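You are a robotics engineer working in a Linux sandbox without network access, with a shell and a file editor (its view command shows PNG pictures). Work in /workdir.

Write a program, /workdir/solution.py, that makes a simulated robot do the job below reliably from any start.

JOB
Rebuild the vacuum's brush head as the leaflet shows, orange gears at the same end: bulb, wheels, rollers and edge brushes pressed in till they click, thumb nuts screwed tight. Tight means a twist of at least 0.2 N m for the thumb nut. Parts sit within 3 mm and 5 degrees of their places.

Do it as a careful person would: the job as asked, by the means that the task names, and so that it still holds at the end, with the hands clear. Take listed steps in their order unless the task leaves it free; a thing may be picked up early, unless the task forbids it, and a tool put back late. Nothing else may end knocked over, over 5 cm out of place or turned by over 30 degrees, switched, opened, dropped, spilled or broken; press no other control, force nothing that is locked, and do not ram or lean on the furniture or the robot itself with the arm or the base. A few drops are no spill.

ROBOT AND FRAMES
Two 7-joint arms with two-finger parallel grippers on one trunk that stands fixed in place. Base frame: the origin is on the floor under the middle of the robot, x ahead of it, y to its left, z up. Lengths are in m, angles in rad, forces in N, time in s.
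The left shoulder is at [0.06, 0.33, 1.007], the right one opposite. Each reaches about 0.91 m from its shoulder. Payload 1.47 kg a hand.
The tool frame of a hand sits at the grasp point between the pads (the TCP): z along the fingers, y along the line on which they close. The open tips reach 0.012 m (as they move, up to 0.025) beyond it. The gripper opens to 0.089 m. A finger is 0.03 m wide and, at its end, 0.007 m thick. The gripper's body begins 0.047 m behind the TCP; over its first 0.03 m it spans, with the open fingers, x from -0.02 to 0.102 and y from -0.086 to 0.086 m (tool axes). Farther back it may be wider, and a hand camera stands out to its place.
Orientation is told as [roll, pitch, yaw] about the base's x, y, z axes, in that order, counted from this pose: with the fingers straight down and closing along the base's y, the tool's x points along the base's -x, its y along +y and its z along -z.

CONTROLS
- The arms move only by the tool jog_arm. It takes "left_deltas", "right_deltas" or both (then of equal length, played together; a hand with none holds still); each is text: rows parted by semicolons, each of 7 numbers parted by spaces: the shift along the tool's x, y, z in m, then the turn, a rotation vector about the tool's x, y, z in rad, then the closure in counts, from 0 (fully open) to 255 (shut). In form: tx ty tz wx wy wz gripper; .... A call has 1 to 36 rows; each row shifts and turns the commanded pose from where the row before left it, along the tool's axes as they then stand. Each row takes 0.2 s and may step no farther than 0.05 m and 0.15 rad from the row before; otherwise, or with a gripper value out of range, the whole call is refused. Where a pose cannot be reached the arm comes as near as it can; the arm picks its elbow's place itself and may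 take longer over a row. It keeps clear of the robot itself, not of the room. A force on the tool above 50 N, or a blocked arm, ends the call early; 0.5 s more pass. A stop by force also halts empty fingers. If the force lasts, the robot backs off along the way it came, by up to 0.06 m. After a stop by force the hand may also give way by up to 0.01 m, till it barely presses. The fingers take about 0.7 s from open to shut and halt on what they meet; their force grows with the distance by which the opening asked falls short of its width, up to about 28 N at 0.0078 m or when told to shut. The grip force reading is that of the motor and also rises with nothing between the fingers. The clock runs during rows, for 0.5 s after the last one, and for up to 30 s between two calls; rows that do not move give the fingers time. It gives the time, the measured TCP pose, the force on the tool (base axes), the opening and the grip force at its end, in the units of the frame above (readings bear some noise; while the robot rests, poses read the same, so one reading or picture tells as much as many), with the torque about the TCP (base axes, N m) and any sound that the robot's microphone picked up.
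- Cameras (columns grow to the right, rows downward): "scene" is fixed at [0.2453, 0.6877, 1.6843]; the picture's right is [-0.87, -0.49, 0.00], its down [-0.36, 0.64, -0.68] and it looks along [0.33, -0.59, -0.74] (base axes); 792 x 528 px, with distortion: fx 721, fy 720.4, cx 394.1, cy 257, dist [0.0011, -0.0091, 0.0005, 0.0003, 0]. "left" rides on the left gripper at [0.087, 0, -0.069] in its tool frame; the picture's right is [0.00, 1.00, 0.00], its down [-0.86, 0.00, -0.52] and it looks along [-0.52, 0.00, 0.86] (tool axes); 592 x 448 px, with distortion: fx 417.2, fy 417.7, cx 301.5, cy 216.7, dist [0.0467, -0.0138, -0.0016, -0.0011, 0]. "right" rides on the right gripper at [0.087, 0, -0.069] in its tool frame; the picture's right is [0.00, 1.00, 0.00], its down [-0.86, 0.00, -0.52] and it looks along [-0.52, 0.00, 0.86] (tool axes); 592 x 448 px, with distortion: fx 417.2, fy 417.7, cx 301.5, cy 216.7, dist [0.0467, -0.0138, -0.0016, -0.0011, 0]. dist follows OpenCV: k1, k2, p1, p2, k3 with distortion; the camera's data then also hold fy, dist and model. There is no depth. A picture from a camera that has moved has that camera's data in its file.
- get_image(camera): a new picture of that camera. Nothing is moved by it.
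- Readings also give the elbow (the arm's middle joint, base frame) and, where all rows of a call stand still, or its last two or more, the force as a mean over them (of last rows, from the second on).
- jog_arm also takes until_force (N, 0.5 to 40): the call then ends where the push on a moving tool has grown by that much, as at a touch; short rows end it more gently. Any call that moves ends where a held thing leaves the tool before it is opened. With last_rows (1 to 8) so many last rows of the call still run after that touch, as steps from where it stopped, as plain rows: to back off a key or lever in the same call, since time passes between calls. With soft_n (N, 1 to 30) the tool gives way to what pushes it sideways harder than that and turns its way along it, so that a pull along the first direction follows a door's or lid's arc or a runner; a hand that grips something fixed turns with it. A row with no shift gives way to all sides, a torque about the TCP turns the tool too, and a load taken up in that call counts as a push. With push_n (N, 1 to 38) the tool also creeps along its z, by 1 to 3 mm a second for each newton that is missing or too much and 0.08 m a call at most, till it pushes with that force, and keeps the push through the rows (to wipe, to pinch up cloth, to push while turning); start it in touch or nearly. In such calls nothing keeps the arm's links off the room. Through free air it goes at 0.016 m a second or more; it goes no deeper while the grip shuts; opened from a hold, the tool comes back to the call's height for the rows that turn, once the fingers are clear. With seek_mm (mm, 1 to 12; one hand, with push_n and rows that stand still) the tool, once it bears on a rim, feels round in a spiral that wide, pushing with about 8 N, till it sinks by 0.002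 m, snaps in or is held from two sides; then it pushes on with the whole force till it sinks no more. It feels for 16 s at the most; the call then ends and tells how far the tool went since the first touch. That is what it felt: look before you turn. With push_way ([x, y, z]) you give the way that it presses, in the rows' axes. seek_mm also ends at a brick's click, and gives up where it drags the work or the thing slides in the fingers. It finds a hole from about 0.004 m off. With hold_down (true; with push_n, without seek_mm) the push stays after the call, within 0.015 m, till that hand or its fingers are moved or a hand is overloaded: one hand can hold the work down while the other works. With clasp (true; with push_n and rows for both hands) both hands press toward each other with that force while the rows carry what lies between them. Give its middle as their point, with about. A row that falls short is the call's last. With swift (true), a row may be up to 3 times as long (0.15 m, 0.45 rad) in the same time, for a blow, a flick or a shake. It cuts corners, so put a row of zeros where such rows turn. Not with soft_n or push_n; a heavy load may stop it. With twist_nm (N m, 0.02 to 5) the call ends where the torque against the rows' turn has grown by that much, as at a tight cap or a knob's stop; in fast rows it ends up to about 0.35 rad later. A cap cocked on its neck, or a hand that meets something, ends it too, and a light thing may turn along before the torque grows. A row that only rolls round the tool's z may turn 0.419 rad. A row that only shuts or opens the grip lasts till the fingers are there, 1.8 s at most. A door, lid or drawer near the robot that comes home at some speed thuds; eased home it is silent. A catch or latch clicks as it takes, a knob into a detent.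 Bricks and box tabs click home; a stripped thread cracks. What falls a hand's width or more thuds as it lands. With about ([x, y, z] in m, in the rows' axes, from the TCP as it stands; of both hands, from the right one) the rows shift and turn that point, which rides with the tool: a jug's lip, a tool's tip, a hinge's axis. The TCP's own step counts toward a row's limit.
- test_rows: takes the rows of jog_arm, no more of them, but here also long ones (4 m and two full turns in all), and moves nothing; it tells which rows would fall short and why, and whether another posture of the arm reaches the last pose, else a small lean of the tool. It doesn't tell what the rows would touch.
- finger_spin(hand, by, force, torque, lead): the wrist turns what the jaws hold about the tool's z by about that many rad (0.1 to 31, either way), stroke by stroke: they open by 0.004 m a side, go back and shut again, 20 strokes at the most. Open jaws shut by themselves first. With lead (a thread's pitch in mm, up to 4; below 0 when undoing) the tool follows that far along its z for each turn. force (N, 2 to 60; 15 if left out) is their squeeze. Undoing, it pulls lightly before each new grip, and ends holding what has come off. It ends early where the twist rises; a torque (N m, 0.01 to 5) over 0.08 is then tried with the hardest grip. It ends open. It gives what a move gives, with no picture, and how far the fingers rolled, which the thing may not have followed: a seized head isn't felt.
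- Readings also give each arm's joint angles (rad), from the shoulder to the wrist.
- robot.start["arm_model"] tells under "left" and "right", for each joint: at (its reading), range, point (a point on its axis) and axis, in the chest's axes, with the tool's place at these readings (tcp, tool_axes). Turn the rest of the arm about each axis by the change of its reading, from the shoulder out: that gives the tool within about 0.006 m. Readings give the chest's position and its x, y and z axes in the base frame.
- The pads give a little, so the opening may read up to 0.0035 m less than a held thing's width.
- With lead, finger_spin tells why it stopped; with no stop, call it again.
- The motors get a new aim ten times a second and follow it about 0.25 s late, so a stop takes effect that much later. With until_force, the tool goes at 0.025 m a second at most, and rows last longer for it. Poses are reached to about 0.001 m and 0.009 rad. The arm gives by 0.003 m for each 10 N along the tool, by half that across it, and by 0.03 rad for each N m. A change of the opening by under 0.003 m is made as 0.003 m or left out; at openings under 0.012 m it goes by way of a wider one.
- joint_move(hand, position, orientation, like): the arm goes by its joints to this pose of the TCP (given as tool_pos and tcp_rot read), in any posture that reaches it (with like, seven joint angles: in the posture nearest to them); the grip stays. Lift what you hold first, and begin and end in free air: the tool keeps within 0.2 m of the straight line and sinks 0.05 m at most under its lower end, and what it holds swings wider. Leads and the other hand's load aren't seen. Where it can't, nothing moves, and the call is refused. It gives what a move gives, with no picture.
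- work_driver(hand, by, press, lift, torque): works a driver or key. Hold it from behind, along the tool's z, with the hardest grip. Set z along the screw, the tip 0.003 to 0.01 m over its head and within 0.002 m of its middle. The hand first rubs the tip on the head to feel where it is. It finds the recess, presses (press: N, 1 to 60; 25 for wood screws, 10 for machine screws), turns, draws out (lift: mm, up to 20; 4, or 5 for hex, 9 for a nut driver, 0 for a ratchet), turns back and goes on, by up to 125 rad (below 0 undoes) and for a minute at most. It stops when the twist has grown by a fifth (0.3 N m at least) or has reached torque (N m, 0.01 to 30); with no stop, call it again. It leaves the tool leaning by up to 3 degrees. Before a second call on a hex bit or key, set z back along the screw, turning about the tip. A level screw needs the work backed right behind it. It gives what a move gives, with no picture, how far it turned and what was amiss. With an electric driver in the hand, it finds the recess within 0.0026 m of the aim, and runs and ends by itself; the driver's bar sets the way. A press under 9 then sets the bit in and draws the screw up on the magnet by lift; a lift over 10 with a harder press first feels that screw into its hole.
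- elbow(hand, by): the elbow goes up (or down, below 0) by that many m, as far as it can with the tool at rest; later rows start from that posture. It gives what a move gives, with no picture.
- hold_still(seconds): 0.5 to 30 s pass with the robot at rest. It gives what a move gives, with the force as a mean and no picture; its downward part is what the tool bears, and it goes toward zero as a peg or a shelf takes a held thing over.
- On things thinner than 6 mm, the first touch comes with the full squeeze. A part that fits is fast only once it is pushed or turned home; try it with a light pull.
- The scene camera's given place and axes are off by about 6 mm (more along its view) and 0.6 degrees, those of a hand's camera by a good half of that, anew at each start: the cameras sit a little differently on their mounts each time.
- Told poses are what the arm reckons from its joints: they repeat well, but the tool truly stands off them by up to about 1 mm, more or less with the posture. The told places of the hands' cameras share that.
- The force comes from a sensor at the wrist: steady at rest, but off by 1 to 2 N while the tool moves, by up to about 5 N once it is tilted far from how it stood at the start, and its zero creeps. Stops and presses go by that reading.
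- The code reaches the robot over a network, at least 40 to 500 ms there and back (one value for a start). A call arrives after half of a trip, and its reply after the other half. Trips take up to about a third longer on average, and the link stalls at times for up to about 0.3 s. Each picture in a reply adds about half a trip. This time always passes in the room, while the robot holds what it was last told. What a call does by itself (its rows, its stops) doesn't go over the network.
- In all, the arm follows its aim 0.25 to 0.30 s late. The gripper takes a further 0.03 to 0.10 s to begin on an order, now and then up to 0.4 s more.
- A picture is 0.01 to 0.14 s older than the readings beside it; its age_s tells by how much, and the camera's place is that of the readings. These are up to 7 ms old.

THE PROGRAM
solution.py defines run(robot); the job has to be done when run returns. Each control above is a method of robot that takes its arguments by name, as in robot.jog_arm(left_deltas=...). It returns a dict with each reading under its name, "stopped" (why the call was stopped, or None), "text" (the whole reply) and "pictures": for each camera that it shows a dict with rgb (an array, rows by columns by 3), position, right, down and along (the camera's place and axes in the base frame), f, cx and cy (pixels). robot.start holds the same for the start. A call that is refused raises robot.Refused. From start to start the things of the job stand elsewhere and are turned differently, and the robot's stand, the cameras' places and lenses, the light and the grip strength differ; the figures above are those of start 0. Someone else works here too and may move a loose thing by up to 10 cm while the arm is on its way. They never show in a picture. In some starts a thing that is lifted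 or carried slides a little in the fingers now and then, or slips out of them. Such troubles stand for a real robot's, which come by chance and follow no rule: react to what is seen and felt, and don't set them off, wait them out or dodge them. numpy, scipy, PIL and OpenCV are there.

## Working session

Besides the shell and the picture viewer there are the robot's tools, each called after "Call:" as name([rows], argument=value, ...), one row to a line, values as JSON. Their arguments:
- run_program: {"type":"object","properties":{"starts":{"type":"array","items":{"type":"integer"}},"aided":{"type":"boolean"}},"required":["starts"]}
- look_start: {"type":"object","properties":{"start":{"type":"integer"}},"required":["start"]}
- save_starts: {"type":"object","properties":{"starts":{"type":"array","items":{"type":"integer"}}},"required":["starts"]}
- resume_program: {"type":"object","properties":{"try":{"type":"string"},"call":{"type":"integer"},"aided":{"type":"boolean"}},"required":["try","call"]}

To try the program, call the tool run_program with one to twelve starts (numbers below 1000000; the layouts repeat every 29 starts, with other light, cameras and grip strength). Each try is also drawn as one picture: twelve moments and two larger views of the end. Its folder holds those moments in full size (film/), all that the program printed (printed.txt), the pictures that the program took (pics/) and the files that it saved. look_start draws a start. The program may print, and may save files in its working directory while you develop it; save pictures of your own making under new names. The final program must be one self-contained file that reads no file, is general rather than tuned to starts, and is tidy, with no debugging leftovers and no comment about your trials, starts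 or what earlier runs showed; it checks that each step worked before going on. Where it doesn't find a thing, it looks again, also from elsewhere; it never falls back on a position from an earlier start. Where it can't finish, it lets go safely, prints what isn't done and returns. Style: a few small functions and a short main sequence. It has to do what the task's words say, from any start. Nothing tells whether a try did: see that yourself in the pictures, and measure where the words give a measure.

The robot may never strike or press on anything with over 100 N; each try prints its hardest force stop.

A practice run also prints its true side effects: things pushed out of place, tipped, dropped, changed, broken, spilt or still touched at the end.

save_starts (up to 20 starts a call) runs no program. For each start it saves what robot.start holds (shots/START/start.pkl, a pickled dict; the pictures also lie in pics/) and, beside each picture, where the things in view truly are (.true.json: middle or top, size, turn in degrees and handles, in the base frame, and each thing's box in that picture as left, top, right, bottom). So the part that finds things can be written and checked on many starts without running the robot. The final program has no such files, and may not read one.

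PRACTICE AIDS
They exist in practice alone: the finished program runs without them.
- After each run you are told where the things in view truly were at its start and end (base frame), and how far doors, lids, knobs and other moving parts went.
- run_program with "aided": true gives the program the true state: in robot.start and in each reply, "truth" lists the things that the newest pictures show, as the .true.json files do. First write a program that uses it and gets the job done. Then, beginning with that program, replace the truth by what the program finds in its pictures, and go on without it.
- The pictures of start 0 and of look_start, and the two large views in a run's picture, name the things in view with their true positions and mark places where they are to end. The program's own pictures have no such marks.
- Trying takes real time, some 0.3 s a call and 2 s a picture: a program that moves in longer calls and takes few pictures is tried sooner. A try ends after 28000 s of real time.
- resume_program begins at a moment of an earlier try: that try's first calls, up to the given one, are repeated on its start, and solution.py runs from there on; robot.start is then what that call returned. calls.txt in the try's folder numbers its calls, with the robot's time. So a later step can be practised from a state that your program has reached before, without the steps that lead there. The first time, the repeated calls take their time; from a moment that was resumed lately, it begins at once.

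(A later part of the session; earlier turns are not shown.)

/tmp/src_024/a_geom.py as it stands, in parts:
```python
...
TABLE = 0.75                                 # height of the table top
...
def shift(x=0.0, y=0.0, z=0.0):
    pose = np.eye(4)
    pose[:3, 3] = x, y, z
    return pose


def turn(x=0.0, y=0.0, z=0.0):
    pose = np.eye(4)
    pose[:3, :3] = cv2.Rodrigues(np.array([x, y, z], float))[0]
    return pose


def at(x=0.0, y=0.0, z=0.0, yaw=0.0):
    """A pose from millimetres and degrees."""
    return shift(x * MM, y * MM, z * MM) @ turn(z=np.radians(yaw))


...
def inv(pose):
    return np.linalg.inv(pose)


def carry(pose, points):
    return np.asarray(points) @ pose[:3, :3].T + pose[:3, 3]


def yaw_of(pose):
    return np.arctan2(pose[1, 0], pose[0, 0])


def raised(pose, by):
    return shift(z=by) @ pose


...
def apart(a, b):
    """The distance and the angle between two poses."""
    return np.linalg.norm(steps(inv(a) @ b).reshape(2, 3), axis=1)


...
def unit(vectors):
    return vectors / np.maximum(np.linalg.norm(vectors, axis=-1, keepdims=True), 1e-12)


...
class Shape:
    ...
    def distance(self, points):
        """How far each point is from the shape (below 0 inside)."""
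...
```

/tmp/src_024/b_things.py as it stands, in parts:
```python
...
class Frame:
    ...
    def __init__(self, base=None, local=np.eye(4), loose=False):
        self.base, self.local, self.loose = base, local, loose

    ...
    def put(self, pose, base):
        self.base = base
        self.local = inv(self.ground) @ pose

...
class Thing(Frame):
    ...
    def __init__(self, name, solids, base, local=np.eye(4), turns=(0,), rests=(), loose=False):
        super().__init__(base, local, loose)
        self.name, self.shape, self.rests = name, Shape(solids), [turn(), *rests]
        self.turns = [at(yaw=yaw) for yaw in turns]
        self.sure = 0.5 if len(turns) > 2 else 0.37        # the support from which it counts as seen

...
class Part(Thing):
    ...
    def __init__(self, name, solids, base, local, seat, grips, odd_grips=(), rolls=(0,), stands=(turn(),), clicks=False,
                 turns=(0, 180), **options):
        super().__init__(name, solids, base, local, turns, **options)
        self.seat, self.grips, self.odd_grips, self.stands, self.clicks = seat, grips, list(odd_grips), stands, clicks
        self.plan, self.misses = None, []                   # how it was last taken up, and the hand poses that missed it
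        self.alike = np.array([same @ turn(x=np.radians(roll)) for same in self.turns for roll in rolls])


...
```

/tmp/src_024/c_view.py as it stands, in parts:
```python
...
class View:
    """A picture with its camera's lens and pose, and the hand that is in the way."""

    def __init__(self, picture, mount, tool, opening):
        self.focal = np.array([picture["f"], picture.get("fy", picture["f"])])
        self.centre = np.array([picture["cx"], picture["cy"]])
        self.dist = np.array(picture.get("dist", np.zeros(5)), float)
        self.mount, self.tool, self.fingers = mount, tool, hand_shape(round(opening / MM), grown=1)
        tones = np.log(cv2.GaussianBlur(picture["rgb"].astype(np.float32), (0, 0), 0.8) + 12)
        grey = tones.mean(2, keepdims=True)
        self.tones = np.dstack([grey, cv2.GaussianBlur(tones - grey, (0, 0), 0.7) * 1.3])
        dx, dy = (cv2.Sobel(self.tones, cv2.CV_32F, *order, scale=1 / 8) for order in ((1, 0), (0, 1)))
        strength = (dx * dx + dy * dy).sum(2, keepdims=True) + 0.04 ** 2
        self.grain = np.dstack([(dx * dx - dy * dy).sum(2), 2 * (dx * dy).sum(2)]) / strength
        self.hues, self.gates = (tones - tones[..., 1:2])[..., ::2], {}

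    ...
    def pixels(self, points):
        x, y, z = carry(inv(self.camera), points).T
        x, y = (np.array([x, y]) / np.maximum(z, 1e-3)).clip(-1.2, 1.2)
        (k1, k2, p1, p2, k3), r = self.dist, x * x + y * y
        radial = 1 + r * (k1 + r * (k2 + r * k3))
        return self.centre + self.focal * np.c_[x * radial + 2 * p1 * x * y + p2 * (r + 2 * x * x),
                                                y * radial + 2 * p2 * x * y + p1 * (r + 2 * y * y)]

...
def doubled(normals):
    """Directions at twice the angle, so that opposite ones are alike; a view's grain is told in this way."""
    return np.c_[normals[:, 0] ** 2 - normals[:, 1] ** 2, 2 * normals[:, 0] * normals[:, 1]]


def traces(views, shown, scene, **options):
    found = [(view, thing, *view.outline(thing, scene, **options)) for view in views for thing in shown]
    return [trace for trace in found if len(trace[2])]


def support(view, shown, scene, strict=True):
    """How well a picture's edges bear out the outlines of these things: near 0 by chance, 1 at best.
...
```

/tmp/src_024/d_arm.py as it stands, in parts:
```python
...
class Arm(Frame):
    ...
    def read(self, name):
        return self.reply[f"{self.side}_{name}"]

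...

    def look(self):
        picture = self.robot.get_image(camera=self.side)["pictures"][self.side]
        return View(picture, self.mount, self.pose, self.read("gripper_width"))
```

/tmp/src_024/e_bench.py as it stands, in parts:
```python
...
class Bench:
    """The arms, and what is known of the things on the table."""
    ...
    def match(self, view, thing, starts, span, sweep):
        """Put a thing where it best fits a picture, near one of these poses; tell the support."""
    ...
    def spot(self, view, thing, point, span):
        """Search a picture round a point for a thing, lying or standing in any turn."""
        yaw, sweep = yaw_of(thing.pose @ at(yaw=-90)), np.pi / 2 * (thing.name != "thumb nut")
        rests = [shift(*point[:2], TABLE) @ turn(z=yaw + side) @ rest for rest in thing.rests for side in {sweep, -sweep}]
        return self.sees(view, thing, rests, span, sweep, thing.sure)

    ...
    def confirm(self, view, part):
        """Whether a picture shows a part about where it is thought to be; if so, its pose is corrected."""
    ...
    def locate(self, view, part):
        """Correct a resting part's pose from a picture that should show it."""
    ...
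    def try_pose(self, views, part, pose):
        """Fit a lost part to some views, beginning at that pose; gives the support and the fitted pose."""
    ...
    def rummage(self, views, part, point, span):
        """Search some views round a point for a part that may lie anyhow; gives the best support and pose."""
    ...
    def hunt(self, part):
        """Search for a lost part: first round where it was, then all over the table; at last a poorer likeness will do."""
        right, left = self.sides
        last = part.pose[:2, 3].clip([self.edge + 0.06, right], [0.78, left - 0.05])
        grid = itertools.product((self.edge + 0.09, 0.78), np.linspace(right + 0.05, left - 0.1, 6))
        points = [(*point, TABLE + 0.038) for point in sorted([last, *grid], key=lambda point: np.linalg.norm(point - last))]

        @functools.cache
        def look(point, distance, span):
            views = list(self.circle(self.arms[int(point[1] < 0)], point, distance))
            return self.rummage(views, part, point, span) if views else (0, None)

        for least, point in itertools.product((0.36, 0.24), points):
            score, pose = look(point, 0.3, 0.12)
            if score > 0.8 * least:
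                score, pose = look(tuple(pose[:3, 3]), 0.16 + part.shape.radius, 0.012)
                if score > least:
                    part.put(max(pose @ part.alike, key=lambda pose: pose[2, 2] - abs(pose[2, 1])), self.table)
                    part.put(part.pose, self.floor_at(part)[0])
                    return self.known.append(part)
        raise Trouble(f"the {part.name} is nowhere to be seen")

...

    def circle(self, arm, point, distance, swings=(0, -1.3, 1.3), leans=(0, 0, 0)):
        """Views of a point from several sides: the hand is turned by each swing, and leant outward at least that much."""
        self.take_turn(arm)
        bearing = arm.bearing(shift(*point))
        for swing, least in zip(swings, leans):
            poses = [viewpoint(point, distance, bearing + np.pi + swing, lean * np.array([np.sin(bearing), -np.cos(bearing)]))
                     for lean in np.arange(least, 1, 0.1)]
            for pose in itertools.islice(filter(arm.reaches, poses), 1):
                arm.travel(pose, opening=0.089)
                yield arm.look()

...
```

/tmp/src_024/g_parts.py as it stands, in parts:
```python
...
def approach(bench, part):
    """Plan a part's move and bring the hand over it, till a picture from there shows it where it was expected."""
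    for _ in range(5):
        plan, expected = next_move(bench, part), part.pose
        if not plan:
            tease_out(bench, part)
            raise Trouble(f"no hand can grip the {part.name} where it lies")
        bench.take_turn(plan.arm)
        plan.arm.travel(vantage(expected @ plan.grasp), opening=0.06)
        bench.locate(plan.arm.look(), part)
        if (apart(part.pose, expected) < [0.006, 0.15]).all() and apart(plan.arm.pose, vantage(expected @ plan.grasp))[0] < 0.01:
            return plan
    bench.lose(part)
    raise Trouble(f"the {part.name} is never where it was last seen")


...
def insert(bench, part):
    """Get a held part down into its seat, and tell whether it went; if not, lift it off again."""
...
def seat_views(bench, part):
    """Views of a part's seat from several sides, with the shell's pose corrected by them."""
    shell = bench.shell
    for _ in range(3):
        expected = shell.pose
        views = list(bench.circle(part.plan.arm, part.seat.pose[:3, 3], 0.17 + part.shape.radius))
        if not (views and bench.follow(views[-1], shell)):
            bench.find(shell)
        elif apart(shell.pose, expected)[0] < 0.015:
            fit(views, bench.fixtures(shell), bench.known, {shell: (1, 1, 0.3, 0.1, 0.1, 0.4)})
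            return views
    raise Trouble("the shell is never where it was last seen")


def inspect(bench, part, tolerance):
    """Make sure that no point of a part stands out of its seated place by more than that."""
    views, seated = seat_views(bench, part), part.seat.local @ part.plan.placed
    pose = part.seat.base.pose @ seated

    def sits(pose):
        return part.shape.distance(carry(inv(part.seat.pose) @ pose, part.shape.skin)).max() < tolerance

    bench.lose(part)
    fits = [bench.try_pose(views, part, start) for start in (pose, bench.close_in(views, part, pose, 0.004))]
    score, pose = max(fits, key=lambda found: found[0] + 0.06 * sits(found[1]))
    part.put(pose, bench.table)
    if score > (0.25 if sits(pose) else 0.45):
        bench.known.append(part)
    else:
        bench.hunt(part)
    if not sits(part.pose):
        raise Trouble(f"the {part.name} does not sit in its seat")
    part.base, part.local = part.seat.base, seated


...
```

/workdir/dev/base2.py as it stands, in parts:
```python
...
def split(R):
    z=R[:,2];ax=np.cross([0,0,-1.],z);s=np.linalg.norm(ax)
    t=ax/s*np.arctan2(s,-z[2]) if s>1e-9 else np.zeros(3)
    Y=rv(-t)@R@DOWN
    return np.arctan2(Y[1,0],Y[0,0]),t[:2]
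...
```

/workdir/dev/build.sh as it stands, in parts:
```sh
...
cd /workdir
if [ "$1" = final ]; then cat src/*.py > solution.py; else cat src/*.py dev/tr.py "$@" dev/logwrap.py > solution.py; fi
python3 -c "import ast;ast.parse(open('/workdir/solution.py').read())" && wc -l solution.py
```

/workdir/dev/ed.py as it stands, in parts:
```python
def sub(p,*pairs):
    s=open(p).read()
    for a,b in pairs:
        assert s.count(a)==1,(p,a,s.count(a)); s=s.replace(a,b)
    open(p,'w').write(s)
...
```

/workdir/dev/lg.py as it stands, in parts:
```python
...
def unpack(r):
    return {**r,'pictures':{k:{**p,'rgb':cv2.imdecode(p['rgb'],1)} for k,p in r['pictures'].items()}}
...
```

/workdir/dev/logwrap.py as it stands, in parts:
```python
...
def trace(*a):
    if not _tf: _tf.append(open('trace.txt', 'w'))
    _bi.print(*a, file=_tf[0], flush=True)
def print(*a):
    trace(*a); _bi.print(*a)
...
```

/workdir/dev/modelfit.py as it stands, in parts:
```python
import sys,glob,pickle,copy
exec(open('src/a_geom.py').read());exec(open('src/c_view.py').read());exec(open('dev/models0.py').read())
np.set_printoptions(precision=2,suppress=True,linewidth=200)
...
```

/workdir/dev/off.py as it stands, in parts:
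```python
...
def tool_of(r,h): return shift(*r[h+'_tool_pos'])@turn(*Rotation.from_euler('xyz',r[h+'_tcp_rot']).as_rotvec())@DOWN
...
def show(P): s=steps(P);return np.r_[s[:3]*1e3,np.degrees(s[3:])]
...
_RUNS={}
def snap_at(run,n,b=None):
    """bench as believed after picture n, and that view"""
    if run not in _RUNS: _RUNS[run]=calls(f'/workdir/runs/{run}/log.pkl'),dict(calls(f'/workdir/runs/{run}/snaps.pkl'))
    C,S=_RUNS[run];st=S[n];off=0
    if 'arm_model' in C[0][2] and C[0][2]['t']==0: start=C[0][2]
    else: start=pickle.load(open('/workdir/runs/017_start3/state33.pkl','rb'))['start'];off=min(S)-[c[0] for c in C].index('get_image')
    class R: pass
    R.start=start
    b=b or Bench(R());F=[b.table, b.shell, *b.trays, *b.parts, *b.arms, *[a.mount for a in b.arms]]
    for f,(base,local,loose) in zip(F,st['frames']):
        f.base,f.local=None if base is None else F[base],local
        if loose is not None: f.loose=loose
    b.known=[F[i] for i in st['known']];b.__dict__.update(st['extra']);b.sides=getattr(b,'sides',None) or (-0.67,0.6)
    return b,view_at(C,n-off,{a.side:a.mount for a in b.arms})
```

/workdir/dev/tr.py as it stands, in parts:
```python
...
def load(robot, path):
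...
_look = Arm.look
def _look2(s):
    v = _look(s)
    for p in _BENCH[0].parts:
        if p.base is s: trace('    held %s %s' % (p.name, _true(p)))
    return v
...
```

View /workdir/view/a.png

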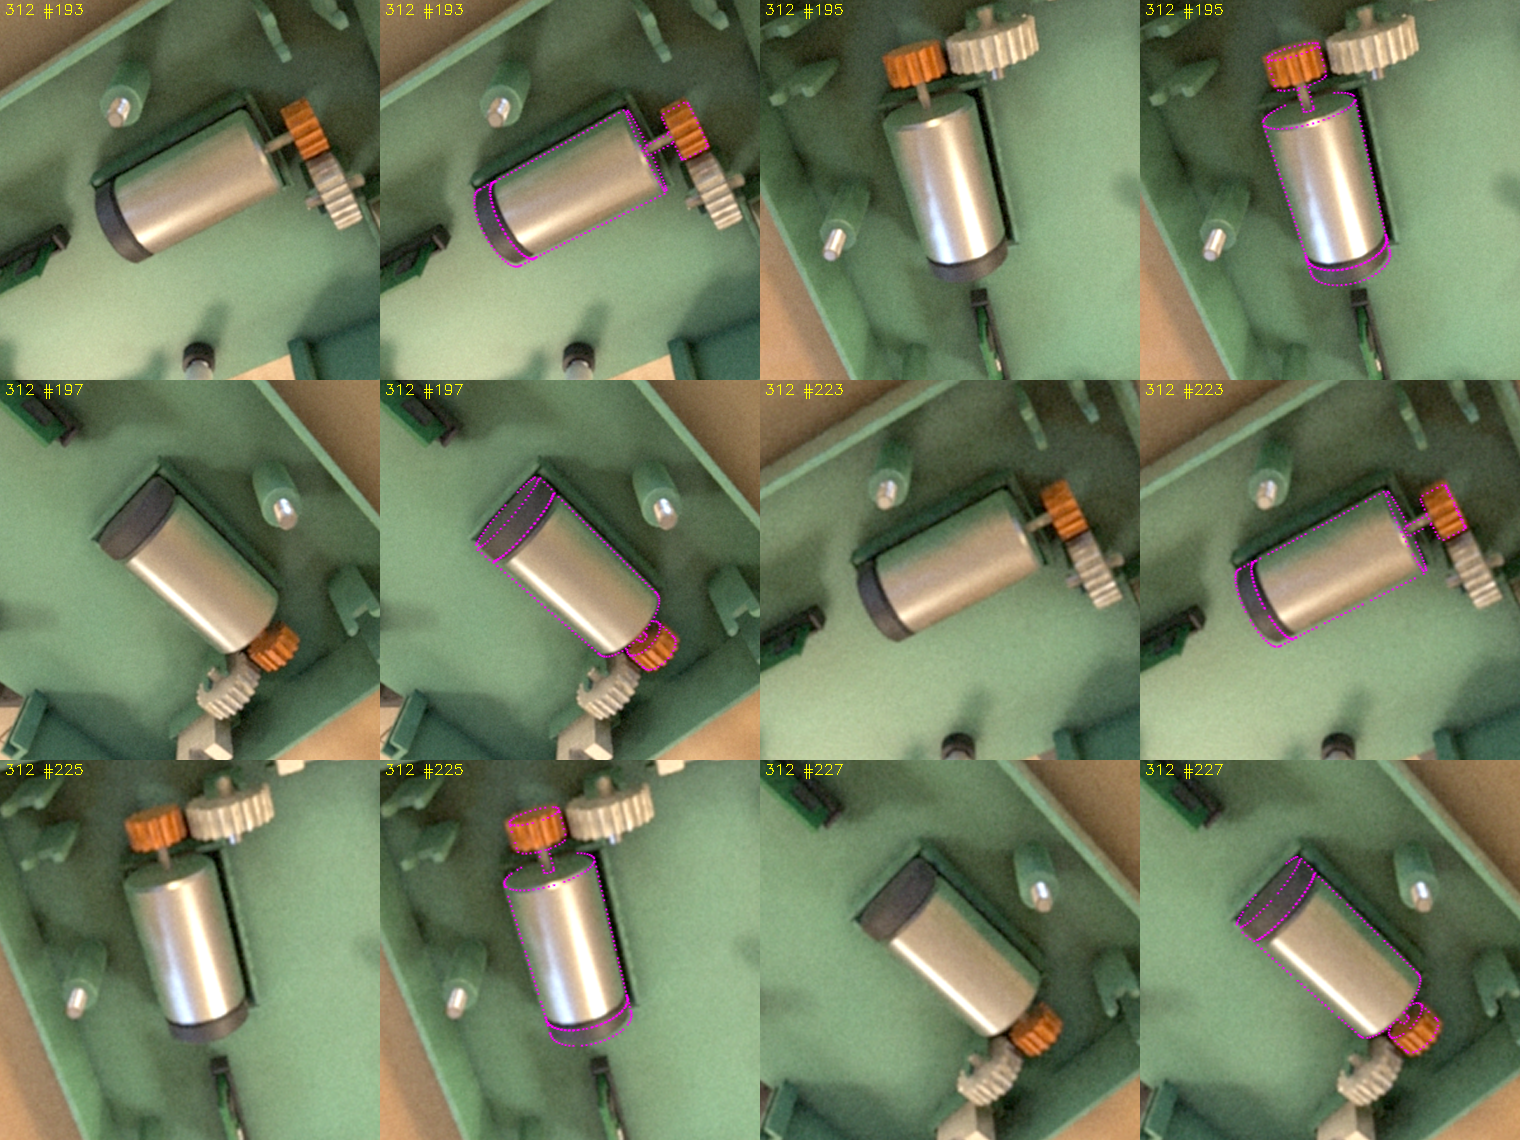

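```bash
cd /workdir; cat > /tmp/h1.py <<'EOF'
exec(open('/workdir/dev/off.py').read())
import re
def half(C,n,M,k=2):
    h=C[n][1]['camera'];r=[c[2] for c in C[:n] if h+'_tool_pos' in c[2]][-1];p=dict(unpack(C[n][2])['pictures'][h])
    if k!=1:
        p['rgb']=cv2.resize(p['rgb'],None,fx=1/k,fy=1/k,interpolation=cv2.INTER_AREA)
        p['fy']=p.get('fy',p['f'])/k;p['f']/=k;p['cx']=(p['cx']+.5)/k-.5;p['cy']=(p['cy']+.5)/k-.5
    v=View(p,M[h],tool_of(r,h),r[h+'_gripper_width']);v.rgb=p['rgb'];v.truth=C[n][2].get('truth');return v
def events(run,key):
    n=0;out=[];cur=None;seen=[];pics=[]
    for l in open(f'/workdir/runs/{run}/trace.txt'):
        m=re.match(r'  #(\d+) pic',l)
        if m: pics.append(int(m.group(1)))
        if l.startswith('--- state'): seen.append(l);cur=len(seen)-1
        if l.startswith('    '+key): out.append((cur,list(pics[-3:]),l.strip()))
    return out
if __name__=='__main__' and sys.argv[0].endswith('h1.py'):
  run='024_start315'
  for ns in (142,144,146),(148,150,152),(184,186,188):
    for k in 1,1.5,2,3:
        b,_=snap_at(run,ns[-1]);C=_RUNS[run][0];M={a.side:a.mount for a in b.arms};p=b.parts[2]
        V=[half(C,n,M,k) for n in ns]
        if p in b.known: b.known.remove(p)
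        s,P=b.rummage(V,p,(.5015,.1395,.7666),0.012);print(ns,k,'%.2f'%s,show(P)[:3],P[:3,0],flush=True)
  for cur,ns,l in events(run,'confirm idler'):
    for k in 1,1.5,2,3:
        b,_=snap_at(run,ns[-1]);p=b.parts[2];M={a.side:a.mount for a in b.arms}
        if p not in b.known: b.known.append(p)
        v=half(C,ns[-1],M,k);P=p.pose;r=b.confirm(v,p);print(ns[-1],l,k,r,'%.2f'%support(v,[p],b.known,False),show(inv(P)@p.pose)[:3])
EOF
OMP_NUM_THREADS=1 timeout 570 python3 /tmp/h1.py
```

```text
(142, 144, 146) 1 0.56 [501.46 139.52 766.65] [-0.51  0.01  0.86]
(142, 144, 146) 1.5 0.59 [501.42 139.65 766.66] [-0.51  0.    0.86]
(142, 144, 146) 2 0.53 [501.9  139.54 766.84] [-0.53 -0.01  0.85]
(142, 144, 146) 3 0.45 [502.13 140.09 766.5 ] [-0.11 -0.14  0.98]
(148, 150, 152) 1 0.22 [501.24 139.38 766.24] [-0.31  0.22 -0.92]
(148, 150, 152) 1.5 0.40 [501.42 139.35 766.65] [-0.51  0.01  0.86]
(148, 150, 152) 2 0.52 [501.16 139.35 766.82] [-0.53 -0.    0.85]
(148, 150, 152) 3 0.58 [501.2  139.49 766.75] [-0.52  0.01  0.85]
(184, 186, 188) 1 0.30 [501.49 139.15 766.21] [ 0.48  0.01 -0.88]
(184, 186, 188) 1.5 0.43 [501.21 139.08 766.77] [-0.52  0.01  0.85]
(184, 186, 188) 2 0.55 [501.24 139.12 766.72] [-0.52  0.02  0.86]
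(184, 186, 188) 3 0.58 [501.26 139.19 766.73] [-0.52  0.03  0.86]
119 confirm idler gear True 0.45 seat 427.6 1 True 0.45 [0.   0.01 0.02]
119 confirm idler gear True 0.45 seat 427.6 1.5 True 0.54 [0.03 0.06 0.  ]
119 confirm idler gear True 0.45 seat 427.6 2 True 0.59 [ 0.14  0.03 -0.  ]
119 confirm idler gear True 0.45 seat 427.6 3 True 0.56 [ 0.15  0.06 -0.  ]
353 confirm idler gear False 0.16 seat 187.8 1 False 0.16 [ 0.  0. -0.]
353 confirm idler gear False 0.16 seat 187.8 1.5 True 0.40 [-0.32  1.75  1.08]
353 confirm idler gear False 0.16 seat 187.8 2 True 0.57 [-0.29  1.75  0.98]
353 confirm idler gear False 0.16 seat 187.8 3 True 0.76 [-0.31  1.67  1.04]
458 confirm idler gear False 0.12 seat 188.0 1 False 0.12 [-0.  0.  0.]
458 confirm idler gear False 0.12 seat 188.0 1.5 True 0.47 [0.85 1.78 3.19]
458 confirm idler gear False 0.12 seat 188.0 2 True 0.45 [0.92 1.83 3.4 ]
458 confirm idler gear False 0.12 seat 188.0 3 True 0.50 [0.76 1.02 2.77]
563 confirm idler gear False 0.13 seat 188.1 1 False 0.13 [-0.  0.  0.]
563 confirm idler gear False 0.13 seat 188.1 1.5 True 0.41 [1.14 3.32 3.33]
563 confirm idler gear False 0.13 seat 188.1 2 True 0.35 [ 0.24 -0.5   0.93]
563 confirm idler gear False 0.13 seat 188.1 3 True 0.43 [0.38 0.04 1.24]
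669 confirm idler gear False 0.16 seat 188.5 1 False 0.16 [0. 0. 0.]
669 confirm idler gear False 0.16 seat 188.5 1.5 True 0.40 [0.86 2.42 2.66]
669 confirm idler gear False 0.16 seat 188.5 2 True 0.36 [ 0.14 -0.4   0.59]
669 confirm idler gear False 0.16 seat 188.5 3 True 0.44 [ 0.22 -0.18  0.84]
774 confirm idler gear True 0.44 seat 188.4 1 True 0.50 [ 0.16 -0.51  0.34]
774 confirm idler gear True 0.44 seat 188.4 1.5 True 0.61 [ 0.23 -0.61  0.48]
774 confirm idler gear True 0.44 seat 188.4 2 True 0.62 [ 0.21 -0.64  0.48]
774 confirm idler gear True 0.44 seat 188.4 3 True 0.58 [ 0.21 -0.69  0.49]
```

```bash
cd /workdir; for r in runs/01[7-9]* runs/02*; do [ -f $r/trace.txt ] && echo "$r: $(grep -h '^Mishap' $r/trace.txt | sed 's/Mishap: //' | uniq -c | awk '{$1=$1};1' | tr '\n' ';' | cut -c1-330)"; done
```

```text
runs/017_start0: 
runs/017_start1: 1 the sole plate would not go into its seat.;
runs/017_start10: 1 the front roller did not stay in its seat.;7 the front roller is nowhere to be seen.;8 no hand can take the edge brush to its place.;
runs/017_start3: 1 the front roller would not go into its seat.;1 the squeegee would not go into its seat.;
runs/018_start101: 8 no hand can take the circuit board to its place.;2 the lens is never where it was last seen.;5 the rear wheel would not go into its seat.;1 the rear wheel does not sit in its seat.;1 the shell is nowhere to be seen.;1 the right arm was stopped on its way: stopped in row 18 (right hand): the held thing left the tool; the comman
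runs/018_start102: 8 no hand can take the circuit board to its place.;
runs/018_start103: 1 the circuit board is nowhere to be seen.;7 no hand can take the circuit board to its place.;
runs/018_start104: 8 the circuit board is nowhere to be seen.;1 the left arm was stopped on its way: stopped in row 4 (left hand): the held thing left the tool; the commanded pose is now the measured one.;5 the squeegee would not go into its seat.;
runs/019_start121: 
runs/019_start124: 
runs/019_start127: 
runs/019_start137: 
runs/021_start201: 1 the circuit board slipped out of the fingers.;1 no hand can grip the circuit board where it lies.;1 the fingers did not get hold of the circuit board.;1 no hand can grip the circuit board where it lies.;1 the idler gear slipped out of the fingers.;
runs/021_start202: 1 the bulb slipped out of the fingers.;1 no hand can grip the bulb where it lies.;1 the other hand did not get hold of the bulb.;6 the right arm was stopped on its way: None.;1 the bearing block slipped out of the fingers.;1 the bearing block is not where it was.;
runs/021_start203: 1 the squeegee slipped out of the fingers.;
runs/021_start204: 1 the lens slipped out of the fingers.;1 the rear wheel slipped out of the fingers.;1 no hand can grip the rear wheel where it lies.;
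runs/022_start292: 1 the left arm was stopped on its way: stopped in row 19 (left hand): the held thing left the tool; the commanded pose is now the measured one.;1 no hand can grip the rear wheel where it lies.;2 the sole plate slipped out of the fingers.;4 the sole plate would not go into its seat.;8 no hand can get hold of the shell.;
runs/022_start294: 5 the lens would not go into its seat.;1 the lens slipped out of the fingers.;1 the left arm was stopped on its way: stopped in row 3 (left hand): the held thing left the tool; the commanded pose is now the measured one.;1 the drive tray would not slide into place.;2 the left arm was stopped on its way: stopped in row 4 (left ha
runs/022_start295: 9 the fingers did not get hold of the edge brush.;
runs/022_start296: 24 the shell is nowhere to be seen.;1 the left arm was stopped on its way: stopped in row 16 (left hand): the held thing left the tool; the commanded pose is now the measured one.;111 the shell is nowhere to be seen.;
runs/023_start293: 5 the edge brush is never where it was last seen.;
runs/023_start300: 5 the edge brush is never where it was last seen.;
runs/023_start308: 2 the edge brush is never where it was last seen.;
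runs/023_start323: 1 the motor does not sit in its seat.;1 the motor is nowhere to be seen.;
runs/024_start297: 3 the thumb nut is never where it was last seen.;
runs/024_start304: 2 the thumb nut is never where it was last seen.;
runs/024_start312: 1 the motor does not sit in its seat.;1 the motor is nowhere to be seen.;
runs/024_start315: 1 the idler gear slipped out of the fingers.;1 no hand can grip the idler gear where it lies.;5 the idler gear is not where it was.;
```

```bash
cd /workdir; ls dev; cat > /tmp/h2.py <<'EOF'
exec(open('/tmp/h1.py').read().split("if __name__")[0])
import collections
R=collections.defaultdict(list)
for run in sys.argv[1:]:
    _RUNS.clear()
    for cur,ns,l in events(run,'confirm'):
        if ' True ' not in l or cur>17: continue
        try: b,_=snap_at(run,ns[-1])
        except KeyError: continue
        C=_RUNS[run][0];p=b.parts[cur];M={a.side:a.mount for a in b.arms};row=[]
        if p not in b.known or p.base in b.arms: continue
        P=p.pose
        nxt=[i for i in range(ns[-1]+1,len(C)) if C[i][0]=='get_image']
        for k in 1,2:
            p.put(P,p.base);v=half(C,ns[-1],M,k);b.confirm(v,p);row+=[support(v,[p],b.known,False),1e3*apart(P,p.pose)[0]]
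            # absent: same part imagined 35 mm aside
            neg=[]
            for d in (0.04,0),(-0.04,0),(0,0.045):
                p.put(shift(*d)@P,p.base);b.confirm(v,p);neg.append(support(v,[p],b.known,False))
            row+=[max(neg)]
        R[p.name].append(row)
    for cur,ns,l in events(run,'seatfit')[::2]:
        if cur>17: continue
        try: b,_=snap_at(run,ns[-1])
        except KeyError: continue
        C=_RUNS[run][0];p=b.parts[cur];M={a.side:a.mount for a in b.arms};row=[]
        if p in b.known: b.known.remove(p)
        for k in 1,2:
            V=[half(C,n,M,k) for n in ns];s,P=b.try_pose(V,p,p.seat.pose);row+=[s,1e3*p.shape.distance(carry(inv(p.seat.pose)@P,p.shape.skin)).max(),show(inv(p.seat.pose)@P)[2]]
        R['seat '+p.name].append(row)
pickle.dump(dict(R),open('/tmp/h2_%s.pkl'%sys.argv[1],'wb'))
EOF
export OMP_NUM_THREADS=1; (timeout 560 python3 /tmp/h2.py 024_start297 024_start312 023_start293 023_start300 022_start295 > /tmp/o1.txt 2>&1 &) ; timeout 560 python3 /tmp/h2.py 024_start304 023_start308 023_start323 022_start292 022_start294 > /tmp/o2.txt 2>&1; sleep 20; cat /tmp/o1.txt /tmp/o2.txt; cat > /tmp/h3.py <<'EOF'
import pickle,glob,numpy as np,collections
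np.set_printoptions(precision=2,suppress=True,linewidth=200)
R=collections.defaultdict(list)
for f in glob.glob('/tmp/h2_*.pkl'):
    for k,v in pickle.load(open(f,'rb')).items(): R[k]+=v
for k in sorted(R):
    a=np.array(R[k]);print('%-20s %2d'%(k,len(a)),'min',a.min(0),'mean',a.mean(0),'max',a.max(0))
EOF
python3 /tmp/h3.py
```

```text
ba.py
base.py
base2.py
brief.py
build.sh
cam.py
crop.py
drops.pkl
e1.py
ed.py
ex1.py
ex10.py
ex11.py
ex12.py
ex13.py
ex2.py
ex3.py
ex4.py
ex5.py
ex6.py
ex7.py
ex8.py
ex9.py
fake.py
lay.py
lay2.py
lg.py
logwrap.py
mf1.pkl
mf1.py
mf2.pkl
mf2.py
mk13.py
modelfit.py
models0.py
models1.py
mont.py
off.py
ov.py
refit.py
rep.py
s.sh
tr.py
views0.pkl
z.py
bearing block        20 min [0.61 0.01 0.   0.61 0.02 0.  ] mean [0.69 0.04 0.12 0.66 0.06 0.07] max [0.74 0.18 0.55 0.7  0.2  0.56]
brush roll           10 min [0.64 0.08 0.56 0.76 0.1  0.63] mean [0.76 0.34 0.63 0.8  0.16 0.68] max [0.8  0.49 0.66 0.82 0.31 0.75]
bulb                 10 min [0.64 0.   0.   0.63 0.03 0.02] mean [0.71 0.02 0.03 0.67 0.18 0.08] max [0.74 0.05 0.1  0.72 0.3  0.13]
circuit board        10 min [0.65 0.02 0.16 0.55 0.06 0.29] mean [0.68 0.15 0.34 0.59 0.28 0.35] max [0.7  0.48 0.41 0.64 0.68 0.41]
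edge brush           11 min [ 0.68  0.01 -0.    0.66  0.05  0.  ] mean [0.72 0.08 0.02 0.7  0.18 0.02] max [0.8  0.31 0.04 0.79 0.74 0.04]
front roller         14 min [0.51 0.02 0.   0.46 0.07 0.  ] mean [0.53 0.06 0.   0.51 0.29 0.  ] max [0.57 0.14 0.   0.54 0.43 0.  ]
idler gear           10 min [0.44 0.03 0.   0.58 0.09 0.  ] mean [0.49 0.07 0.01 0.62 0.21 0.01] max [0.53 0.13 0.02 0.66 0.34 0.04]
lens                  9 min [0.89 0.02 0.68 0.87 0.07 0.68] mean [0.92 0.3  0.72 0.89 0.18 0.72] max [0.93 2.08 0.75 0.92 0.32 0.76]
motor                12 min [0.43 0.02 0.04 0.53 0.09 0.02] mean [0.55 0.12 0.17 0.63 0.18 0.19] max [0.63 0.32 0.24 0.68 0.74 0.25]
rear wheel           20 min [0.58 0.03 0.02 0.53 0.03 0.02] mean [0.65 0.08 0.06 0.6  0.17 0.07] max [0.75 0.18 0.08 0.84 0.47 0.11]
seat bearing block   20 min [ 0.44  0.24 -0.27  0.43  0.29 -0.22] mean [0.56 0.59 0.03 0.52 0.8  0.09] max [0.63 1.07 0.45 0.58 1.73 0.64]
seat brush roll       9 min [ 0.38  0.93 -1.52  0.41  0.85 -1.09] mean [0.6  1.44 0.18 0.56 1.41 0.51] max [0.74 2.21 1.02 0.76 2.28 1.33]
seat bulb            10 min [ 0.72  0.28 -0.09  0.71  0.32 -0.09] mean [0.77 0.54 0.06 0.74 0.5  0.02] max [0.8  1.03 0.25 0.76 0.72 0.18]
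seat circuit board   10 min [ 0.43  0.38 -0.09  0.39  0.93  0.04] mean [0.47 0.73 0.22 0.42 1.47 0.2 ] max [0.55 1.16 0.54 0.46 2.11 0.48]
seat edge brush       9 min [ 0.6   0.51  0.28  0.56  0.44 -0.11] mean [0.69 1.06 0.45 0.65 1.31 0.51] max [0.76 1.73 0.77 0.75 2.65 2.35]
seat front roller    11 min [ 0.49  0.91 -1.18  0.51  0.8  -1.09] mean [ 0.56  1.37 -0.65  0.54  1.35 -0.7 ] max [ 0.59  1.97  0.16  0.58  1.72 -0.18]
seat idler gear      10 min [ 0.42  0.41 -1.24  0.54  0.5  -1.03] mean [0.51 0.72 0.22 0.6  1.01 0.48] max [0.58 1.36 0.62 0.64 1.45 0.91]
seat lens             8 min [ 0.51  0.41 -0.02  0.49  0.47 -0.02] mean [0.54 0.94 0.15 0.5  1.1  0.26] max [0.59 2.67 0.35 0.53 1.38 0.6 ]
seat motor           12 min [ 0.31  1.34 -3.26  0.41  1.47 -3.46] mean [ 0.5   2.18 -1.47  0.48  3.26 -2.43] max [ 0.58  4.22 -0.25  0.53  4.43 -0.69]
seat rear wheel      15 min [ 0.46  0.42 -0.37  0.48  0.34 -0.19] mean [0.53 0.77 0.29 0.56 0.96 0.43] max [0.62 1.22 1.02 0.63 1.37 1.07]
seat sole plate       7 min [ 0.61  0.33  0.07  0.59  0.28 -0.18] mean [0.64 0.73 0.36 0.61 0.61 0.1 ] max [0.65 1.17 0.55 0.62 1.16 0.23]
seat squeegee         6 min [0.53 0.3  0.05 0.42 0.72 0.1 ] mean [0.58 0.88 0.32 0.49 1.03 0.29] max [0.63 1.57 0.81 0.57 1.31 0.71]
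sole plate            2 min [0.73 0.02 0.47 0.74 0.14 0.52] mean [0.73 0.05 0.48 0.74 0.18 0.52] max [0.73 0.09 0.5  0.75 0.23 0.53]
squeegee              6 min [0.9  0.03 0.53 0.86 0.02 0.51] mean [0.91 0.06 0.57 0.86 0.07 0.54] max [0.92 0.08 0.62 0.87 0.18 0.59]
thumb nut             5 min [ 0.75  0.02 -0.02  0.74  0.02  0.  ] mean [0.81 0.06 0.05 0.82 0.08 0.21] max [0.84 0.08 0.14 0.85 0.15 0.8 ]
```

```bash
cd /workdir; ls -lt dev | head -8; cat dev/ex13.py; cat dev/e1.py; python3 - <<'EOF'
import sys;sys.path.insert(0,'/workdir/dev')
from ed import *
sub('src/c_view.py',
('''    def __init__(self, picture, mount, tool, opening):
        self.focal = np.array([picture["f"], picture.get("fy", picture["f"])])
        self.centre = np.array([picture["cx"], picture["cy"]])
''','''    def __init__(self, picture, mount, tool, opening, scale=1):
        self.focal = scale * np.array([picture["f"], picture.get("fy", picture["f"])])
        self.centre = scale * np.array([picture["cx"] + 0.5, picture["cy"] + 0.5]) - 0.5
'''),
('''        tones = np.log(cv2.GaussianBlur(picture["rgb"].astype(np.float32), (0, 0), 0.8) + 12)
''','''        rgb = cv2.resize(picture["rgb"].astype(np.float32), None, fx=scale, fy=scale, interpolation=cv2.INTER_AREA)
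        tones = np.log(cv2.GaussianBlur(rgb, (0, 0), 0.8) + 12)
'''))
sub('src/d_arm.py',('def look(self):','def look(self, scale=1):'),('self.read("gripper_width"))\n','self.read("gripper_width"), scale)\n'))
sub('src/b_things.py',
('''        self.alike = np''','''        self.scale = 0.5 if name == "idler gear" else 1     # in small pictures, its teeth merge into a plain rim
        self.alike = np'''))
sub('src/e_bench.py',
('def circle(self, arm, point, distance, swings=(0, -1.3, 1.3), leans=(0, 0, 0)):','def circle(self, arm, point, distance, swings=(0, -1.3, 1.3), leans=(0, 0, 0), scale=1):'),
('                yield arm.look()','                yield arm.look(scale)'),
('''        def look(point, distance, span):
            views = list(self.circle(self.arms[int(point[1] < 0)], point, distance))''','''        def look(point, distance, span, scale=1):
            views = list(self.circle(self.arms[int(point[1] < 0)], point, distance, scale=scale))'''),
('0.16 + part.shape.radius, 0.012)','0.16 + part.shape.radius, 0.012, part.scale)'),
('''        yaw, sweep = yaw_of(thing.pose @ at(yaw=-90)), np.pi / 2 * (thing.name != "thumb nut")
        rests = [shift(*point[:2], TABLE) @ turn(z=yaw + side) @ rest for rest in thing.rests for side in {sweep, -sweep}]
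''','''        yaw, sweep = yaw_of(thing.pose @ at(yaw=90)) - np.pi / 2, np.pi / 2 * (thing.name != "thumb nut")
        rests = [shift(*point[:2], TABLE) @ turn(z=yaw + side) @ rest for rest in thing.rests for side in {0, 2 * sweep}]
'''))
sub('src/g_parts.py',
('bench.locate(plan.arm.look(), part)','bench.locate(plan.arm.look(part.scale), part)'),
('0.17 + part.shape.radius))','0.17 + part.shape.radius, scale=part.scale))'),
('''    def sits(pose):
        return part.shape.distance(carry(inv(part.seat.pose) @ pose, part.shape.skin)).max() < tolerance
''','''    def sits(pose):
        pose = raised(pose, max((part.seat.pose - pose)[2, 3], 0))          # nothing lies deeper than its seat
        return part.shape.distance(carry(inv(part.seat.pose) @ pose, part.shape.skin)).max() < tolerance
'''),
('''    part.put(pose, bench.table)
    if score >''','''    part.put(pose, bench.shell)
    if score >'''))
sub('dev/tr.py',('''def _look2(s):
    v = _look(s)''','''def _look2(s, *a):
    v = _look(s, *a)'''))
EOF
```

```text
total 57768
-rw-r--r-- 1 agent agent     2639 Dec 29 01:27 off.py
-rw-r--r-- 1 agent agent     2383 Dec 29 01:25 logwrap.py
-rw-r--r-- 1 agent agent     5108 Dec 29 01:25 tr.py
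-rw-r--r-- 1 agent agent     1531 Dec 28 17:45 ex13.py
-rw-r--r-- 1 agent agent     1643 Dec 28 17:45 mk13.py
-rw-r--r-- 1 agent agent     9388 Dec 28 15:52 drops.pkl
-rw-r--r-- 1 agent agent     1988 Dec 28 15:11 ex12.py
# own drops, and recovery from them
_JOBS = {(0.491, 0.614, 1.018, 0.441, -0.231, 1.016): {0: 0.3, 2: 0.8}, (0.339, 0.617, 1.077, 0.418, -0.199, 1.018): {1: 0.25, 3: 0.2}, (0.476, 0.637, 1.036, 0.436, -0.308, 1.003): {10: None, 11: None, 15: 0.15}, (0.549, 0.367, 1.019, 0.384, -0.077, 1.091): {6: 0.3, 8: 0.85}}
def _job():
    key = np.r_[_START[0]['left_tool_pos'], _START[0]['right_tool_pos']]
    return _JOBS[min(_JOBS, key=lambda k: np.abs(key - k).sum())]
_inst2, _lu, _hunt, _DROP, _N = install, line_up, Bench.hunt, {}, [0]
def install(b, part):
    k = b.parts.index(part)
    if k in _job():
        _DROP[part], _N[0] = _job()[k], 0
        try: return _inst2(b, part)
        except _Enough:
            print('DEV FAIL too many hunts', part.name)
            if part in b.known: b.known.remove(part)
class _Enough(BaseException): pass
_rum = Bench.rummage
def _rum2(s, *a):
    _N[0] += 1
    if _N[0] > 9: raise _Enough
    return _rum(s, *a)
Bench.rummage = _rum2
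def line_up(b, part):
    if part.plan.site is part.seat and _DROP.get(part) is not None:
        arm = part.base; up = [raised(p, max(HOVER - p[2, 3], 0)) for p in (arm.pose, held_pose(part, LOOK))]
        path = arm.between(*up, 0.01); b.take_turn(arm)
        arm.move(up[0], path[int(_DROP.pop(part) * (len(path) - 1))])
        arm.move(opening=part.plan.grip.width * MM + 0.012); arm.move(opening=0)
        trace('DROP', part.name, _show(part.pose)); save(b, 'dropped'); feel(part)
    return _lu(b, part)
def put_trays_back(b, places): pass
def tru(r, name):
    return [(np.round(np.array(t['centre']) * 1e3 - [0, 0, 750], 1).tolist(), t['yaw'], t['tilt']) for t in r.get('truth') or [] if name in t['name']]
def resumed(robot, path):
    b = load(robot, path)
    for a in b.arms:
        a.note(robot._r.start); a.aim = a.pose
        w = a.read('gripper_width'); a.closure = 255 if a.read('finger_force') > 10 else round(255 * np.clip(1 - w / 0.089, 0, 1))
    return b
```

```bash
cd /workdir; cat > /tmp/h4.py <<'EOF'
# every known part, sought in the recorded 3-view sets that should show it
exec(open('/tmp/h1.py').read().split("if __name__")[0])
run=sys.argv[1];E=[(ns,l) for cur,ns,l in events(run,'rummage') if '0.120' in l and '3 views' in l][:13]
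b,_=snap_at(run,E[0][0][-1]);C=_RUNS[run][0];M={a.side:a.mount for a in b.arms}
def centre(ns):
    v=half(C,ns[0],M,1);return carry(v.camera,unit(np.array([0,-0.1,1]))*0.3)
cs=[centre(ns) for ns,l in E]
for p in b.parts:
    if p not in b.known or p.name in sys.argv[2:]: continue
    P,base=p.pose,p.base;i=np.argmin([np.abs(c-P[:3,3])[:2].max() for c in cs])
    if np.abs(cs[i]-P[:3,3])[:2].max()>0.115: continue
    b.known.remove(p);p.put(P,b.table);t=time.time();V=[half(C,n,M,1) for n in E[i][0]]
    raw=b.try_pose(V,p,P)[0];p.put(P,b.table)
    s,Q=b.rummage(V,p,cs[i],0.12);d=min(apart(P@a,Q)[0]+p.shape.radius*apart(P@a,Q)[1]*.3 for a in p.alike)
    print('%s %-14s on %-10s raw %.2f blotted %.2f | found %.2f off %.0f mm  %.0fs'%(run[-3:],p.name,base.name,raw,b.try_pose(V,p,P)[0],s,d*1e3,time.time()-t),flush=True)
    p.put(P,base);b.known.append(p)
EOF
export OMP_NUM_THREADS=1; (timeout 560 python3 /tmp/h4.py 024_start315 > /tmp/o1.txt 2>&1 &) ; timeout 560 python3 /tmp/h4.py 024_start312 > /tmp/o2.txt 2>&1; sleep 30; cat /tmp/o1.txt /tmp/o2.txt
```

```text
315 circuit board  on shell      raw 0.36 blotted 0.17 | found 0.13 off 152 mm  69s
315 bulb           on shell      raw 0.71 blotted 0.41 | found 0.44 off 1 mm  6s
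315 bearing block  on drive tray raw 0.58 blotted 0.35 | found 0.19 off 87 mm  59s
315 bearing block  on drive tray raw 0.60 blotted 0.42 | found 0.19 off 130 mm  60s
315 motor          on drive tray raw 0.60 blotted 0.26 | found 0.20 off 63 mm  17s
315 lens           on drive tray raw 0.67 blotted 0.52 | found 0.58 off 8 mm  12s
315 brush roll     on drive tray raw 0.40 blotted 0.31 | found 0.37 off 4 mm  13s
315 rear wheel     on drive tray raw 0.69 blotted 0.48 | found 0.48 off 3 mm  12s
315 rear wheel     on drive tray raw 0.65 blotted 0.44 | found 0.42 off 1 mm  11s
315 sole plate     on sole tray  raw 0.66 blotted 0.60 | found 0.61 off 2 mm  57s
315 thumb nut      on sole tray  raw 0.84 blotted 0.84 | found 0.85 off 2 mm  8s
315 thumb nut      on sole tray  raw 0.84 blotted 0.84 | found 0.84 off 2 mm  8s
315 front roller   on sole tray  raw 0.54 blotted 0.24 | found 0.25 off 8 mm  8s
315 front roller   on sole tray  raw 0.54 blotted 0.23 | found 0.23 off 4 mm  8s
315 squeegee       on sole tray  raw 0.52 blotted 0.07 | found 0.04 off 17 mm  10s
315 edge brush     on sole tray  raw 0.57 blotted 0.52 | found 0.67 off 19 mm  17s
315 edge brush     on sole tray  raw 0.68 blotted 0.68 | found 0.69 off 1 mm  17s
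312 circuit board  on shell      raw 0.34 blotted 0.14 | found 0.07 off 135 mm  72s
312 bulb           on shell      raw 0.75 blotted 0.48 | found 0.47 off 1 mm  6s
312 idler gear     on shell      raw 0.58 blotted 0.30 | found 0.20 off 36 mm  9s
312 bearing block  on shell      raw 0.55 blotted 0.28 | found 0.29 off 105 mm  58s
312 bearing block  on shell      raw 0.58 blotted 0.29 | found 0.32 off 199 mm  54s
312 lens           on drive tray raw 0.68 blotted 0.52 | found 0.53 off 3 mm  15s
312 brush roll     on drive tray raw 0.26 blotted 0.18 | found 0.22 off 5 mm  12s
312 rear wheel     on drive tray raw 0.14 blotted 0.06 | found 0.45 off 5 mm  13s
312 rear wheel     on drive tray raw 0.64 blotted 0.38 | found 0.40 off 4 mm  13s
312 sole plate     on sole tray  raw 0.64 blotted 0.57 | found 0.57 off 3 mm  58s
312 thumb nut      on sole tray  raw 0.83 blotted 0.83 | found 0.83 off 2 mm  7s
312 thumb nut      on sole tray  raw 0.82 blotted 0.82 | found 0.84 off 2 mm  5s
312 front roller   on sole tray  raw 0.51 blotted 0.19 | found 0.23 off 2 mm  6s
312 front roller   on sole tray  raw 0.57 blotted 0.26 | found 0.27 off 2 mm  7s
312 squeegee       on sole tray  raw 0.48 blotted 0.08 | found 0.04 off 100 mm  14s
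312 edge brush     on sole tray  raw 0.73 blotted 0.73 | found 0.71 off 2 mm  21s
312 edge brush     on sole tray  raw 0.75 blotted 0.75 | found 0.75 off 1 mm  18s
```

```bash
cd /workdir; cat > /tmp/h5.py <<'EOF'
exec(open('/tmp/h1.py').read().split("if __name__")[0])
def blot2(self, things,r=3,th=0.3):
    known = np.zeros_like(self.grain)
    for _, thing, points, normals in traces([self], things, things):
        for pixel, way in zip(np.rint(self.pixels(carry(thing.pose, points))).astype(int).tolist(), doubled(normals).tolist()):
            cv2.circle(known, pixel, r, way, -1)
    self.grain *= (self.grain * known).sum(2, keepdims=True) < th
for run in sys.argv[1:]:
  E=[(ns,l) for cur,ns,l in events(run,'rummage') if '0.120' in l and '3 views' in l][:13]
  b,_=snap_at(run,E[0][0][-1]);C=_RUNS[run][0];M={a.side:a.mount for a in b.arms};b0=Bench(b.arms[0].robot)
  def centre(ns):
    v=half(C,ns[0],M,1);return carry(v.camera,unit(np.array([0,-0.1,1]))*0.3)
  cs=[centre(ns) for ns,l in E]
  for k,p in enumerate(b.parts):
    if p not in b.known: continue
    P,base=p.pose,p.base;out=[]
    other=p.seat.pose if base in b.trays else b.trays[k>9].pose@b0.parts[k].local
    b.known.remove(p)
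    for Q in (P,other)[:1+(k<10 or k>12 and base not in b.trays)]:
        i=np.argmin([np.abs(c-Q[:3,3])[:2].max() for c in cs]);p.put(Q,b.table)
        row=[]
        for f in None,View.blot_out,blot2,lambda v,t:blot2(v,t,2):
            V=[half(C,n,M,1) for n in E[i][0]]
            for v in V*bool(f): f(v,b.known)
            row.append(b.try_pose(V,p,Q)[0])
        out.append(np.array(row))
    print('%s %-14s on %-10s'%(run[-3:],p.name,base.name),*out,flush=True)
    p.put(P,base);b.known.append(p)
EOF
export OMP_NUM_THREADS=1; (timeout 560 python3 /tmp/h5.py 024_start315 > /tmp/o1.txt 2>&1 &) ; timeout 560 python3 /tmp/h5.py 024_start312 > /tmp/o2.txt 2>&1; sleep 15; cat /tmp/o1.txt /tmp/o2.txt
```

```text
315 circuit board  on shell      [0.36 0.17 0.28 0.3 ] [0. 0. 0. 0.]
315 bulb           on shell      [0.71 0.41 0.66 0.71] [0.01 0.01 0.01 0.01]
315 bearing block  on drive tray [0.58 0.35 0.5  0.51] [ 0.01 -0.01 -0.01 -0.  ]
315 bearing block  on drive tray [0.6  0.42 0.52 0.54] [0.01 0.01 0.01 0.01]
315 motor          on drive tray [0.6  0.26 0.34 0.42] [0.19 0.02 0.02 0.04]
315 lens           on drive tray [0.67 0.52 0.59 0.62] [ 0.03  0.01 -0.01 -0.01]
315 brush roll     on drive tray [0.4  0.31 0.33 0.35] [0. 0. 0. 0.]
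315 rear wheel     on drive tray [0.69 0.48 0.59 0.63] [0. 0. 0. 0.]
315 rear wheel     on drive tray [0.65 0.44 0.53 0.58] [0. 0. 0. 0.]
315 sole plate     on sole tray  [0.66 0.6  0.61 0.62]
315 thumb nut      on sole tray  [0.84 0.84 0.84 0.84]
315 thumb nut      on sole tray  [0.84 0.84 0.84 0.84]
315 front roller   on sole tray  [0.54 0.24 0.38 0.4 ]
315 front roller   on sole tray  [0.54 0.23 0.38 0.42]
315 squeegee       on sole tray  [0.52 0.07 0.12 0.2 ]
315 edge brush     on sole tray  [0.57 0.52 0.54 0.55]
315 edge brush     on sole tray  [0.68 0.68 0.68 0.68]
312 circuit board  on shell      [0.34 0.14 0.28 0.3 ] [0. 0. 0. 0.]
312 bulb           on shell      [0.75 0.48 0.63 0.71] [0.13 0.07 0.08 0.09]
312 idler gear     on shell      [0.58 0.3  0.4  0.42] [0. 0. 0. 0.]
312 bearing block  on shell      [0.55 0.28 0.41 0.45] [ 0.01 -0.   -0.    0.  ]
312 bearing block  on shell      [0.58 0.29 0.47 0.51] [0.01 0.   0.   0.  ]
312 lens           on drive tray [0.68 0.52 0.62 0.66] [ 0.01 -0.   -0.   -0.  ]
312 brush roll     on drive tray [0.26 0.18 0.2  0.23] [ 0. -0. -0. -0.]
312 rear wheel     on drive tray [0.14 0.06 0.07 0.08] [0. 0. 0. 0.]
312 rear wheel     on drive tray [0.64 0.38 0.47 0.5 ] [0.01 0.   0.   0.  ]
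312 sole plate     on sole tray  [0.64 0.57 0.58 0.61]
312 thumb nut      on sole tray  [0.83 0.83 0.83 0.83]
312 thumb nut      on sole tray  [0.82 0.82 0.82 0.82]
312 front roller   on sole tray  [0.51 0.19 0.36 0.39]
312 front roller   on sole tray  [0.57 0.26 0.41 0.48]
312 squeegee       on sole tray  [0.48 0.08 0.14 0.29]
312 edge brush     on sole tray  [0.73 0.73 0.73 0.73]
312 edge brush     on sole tray  [0.75 0.75 0.75 0.75]
```

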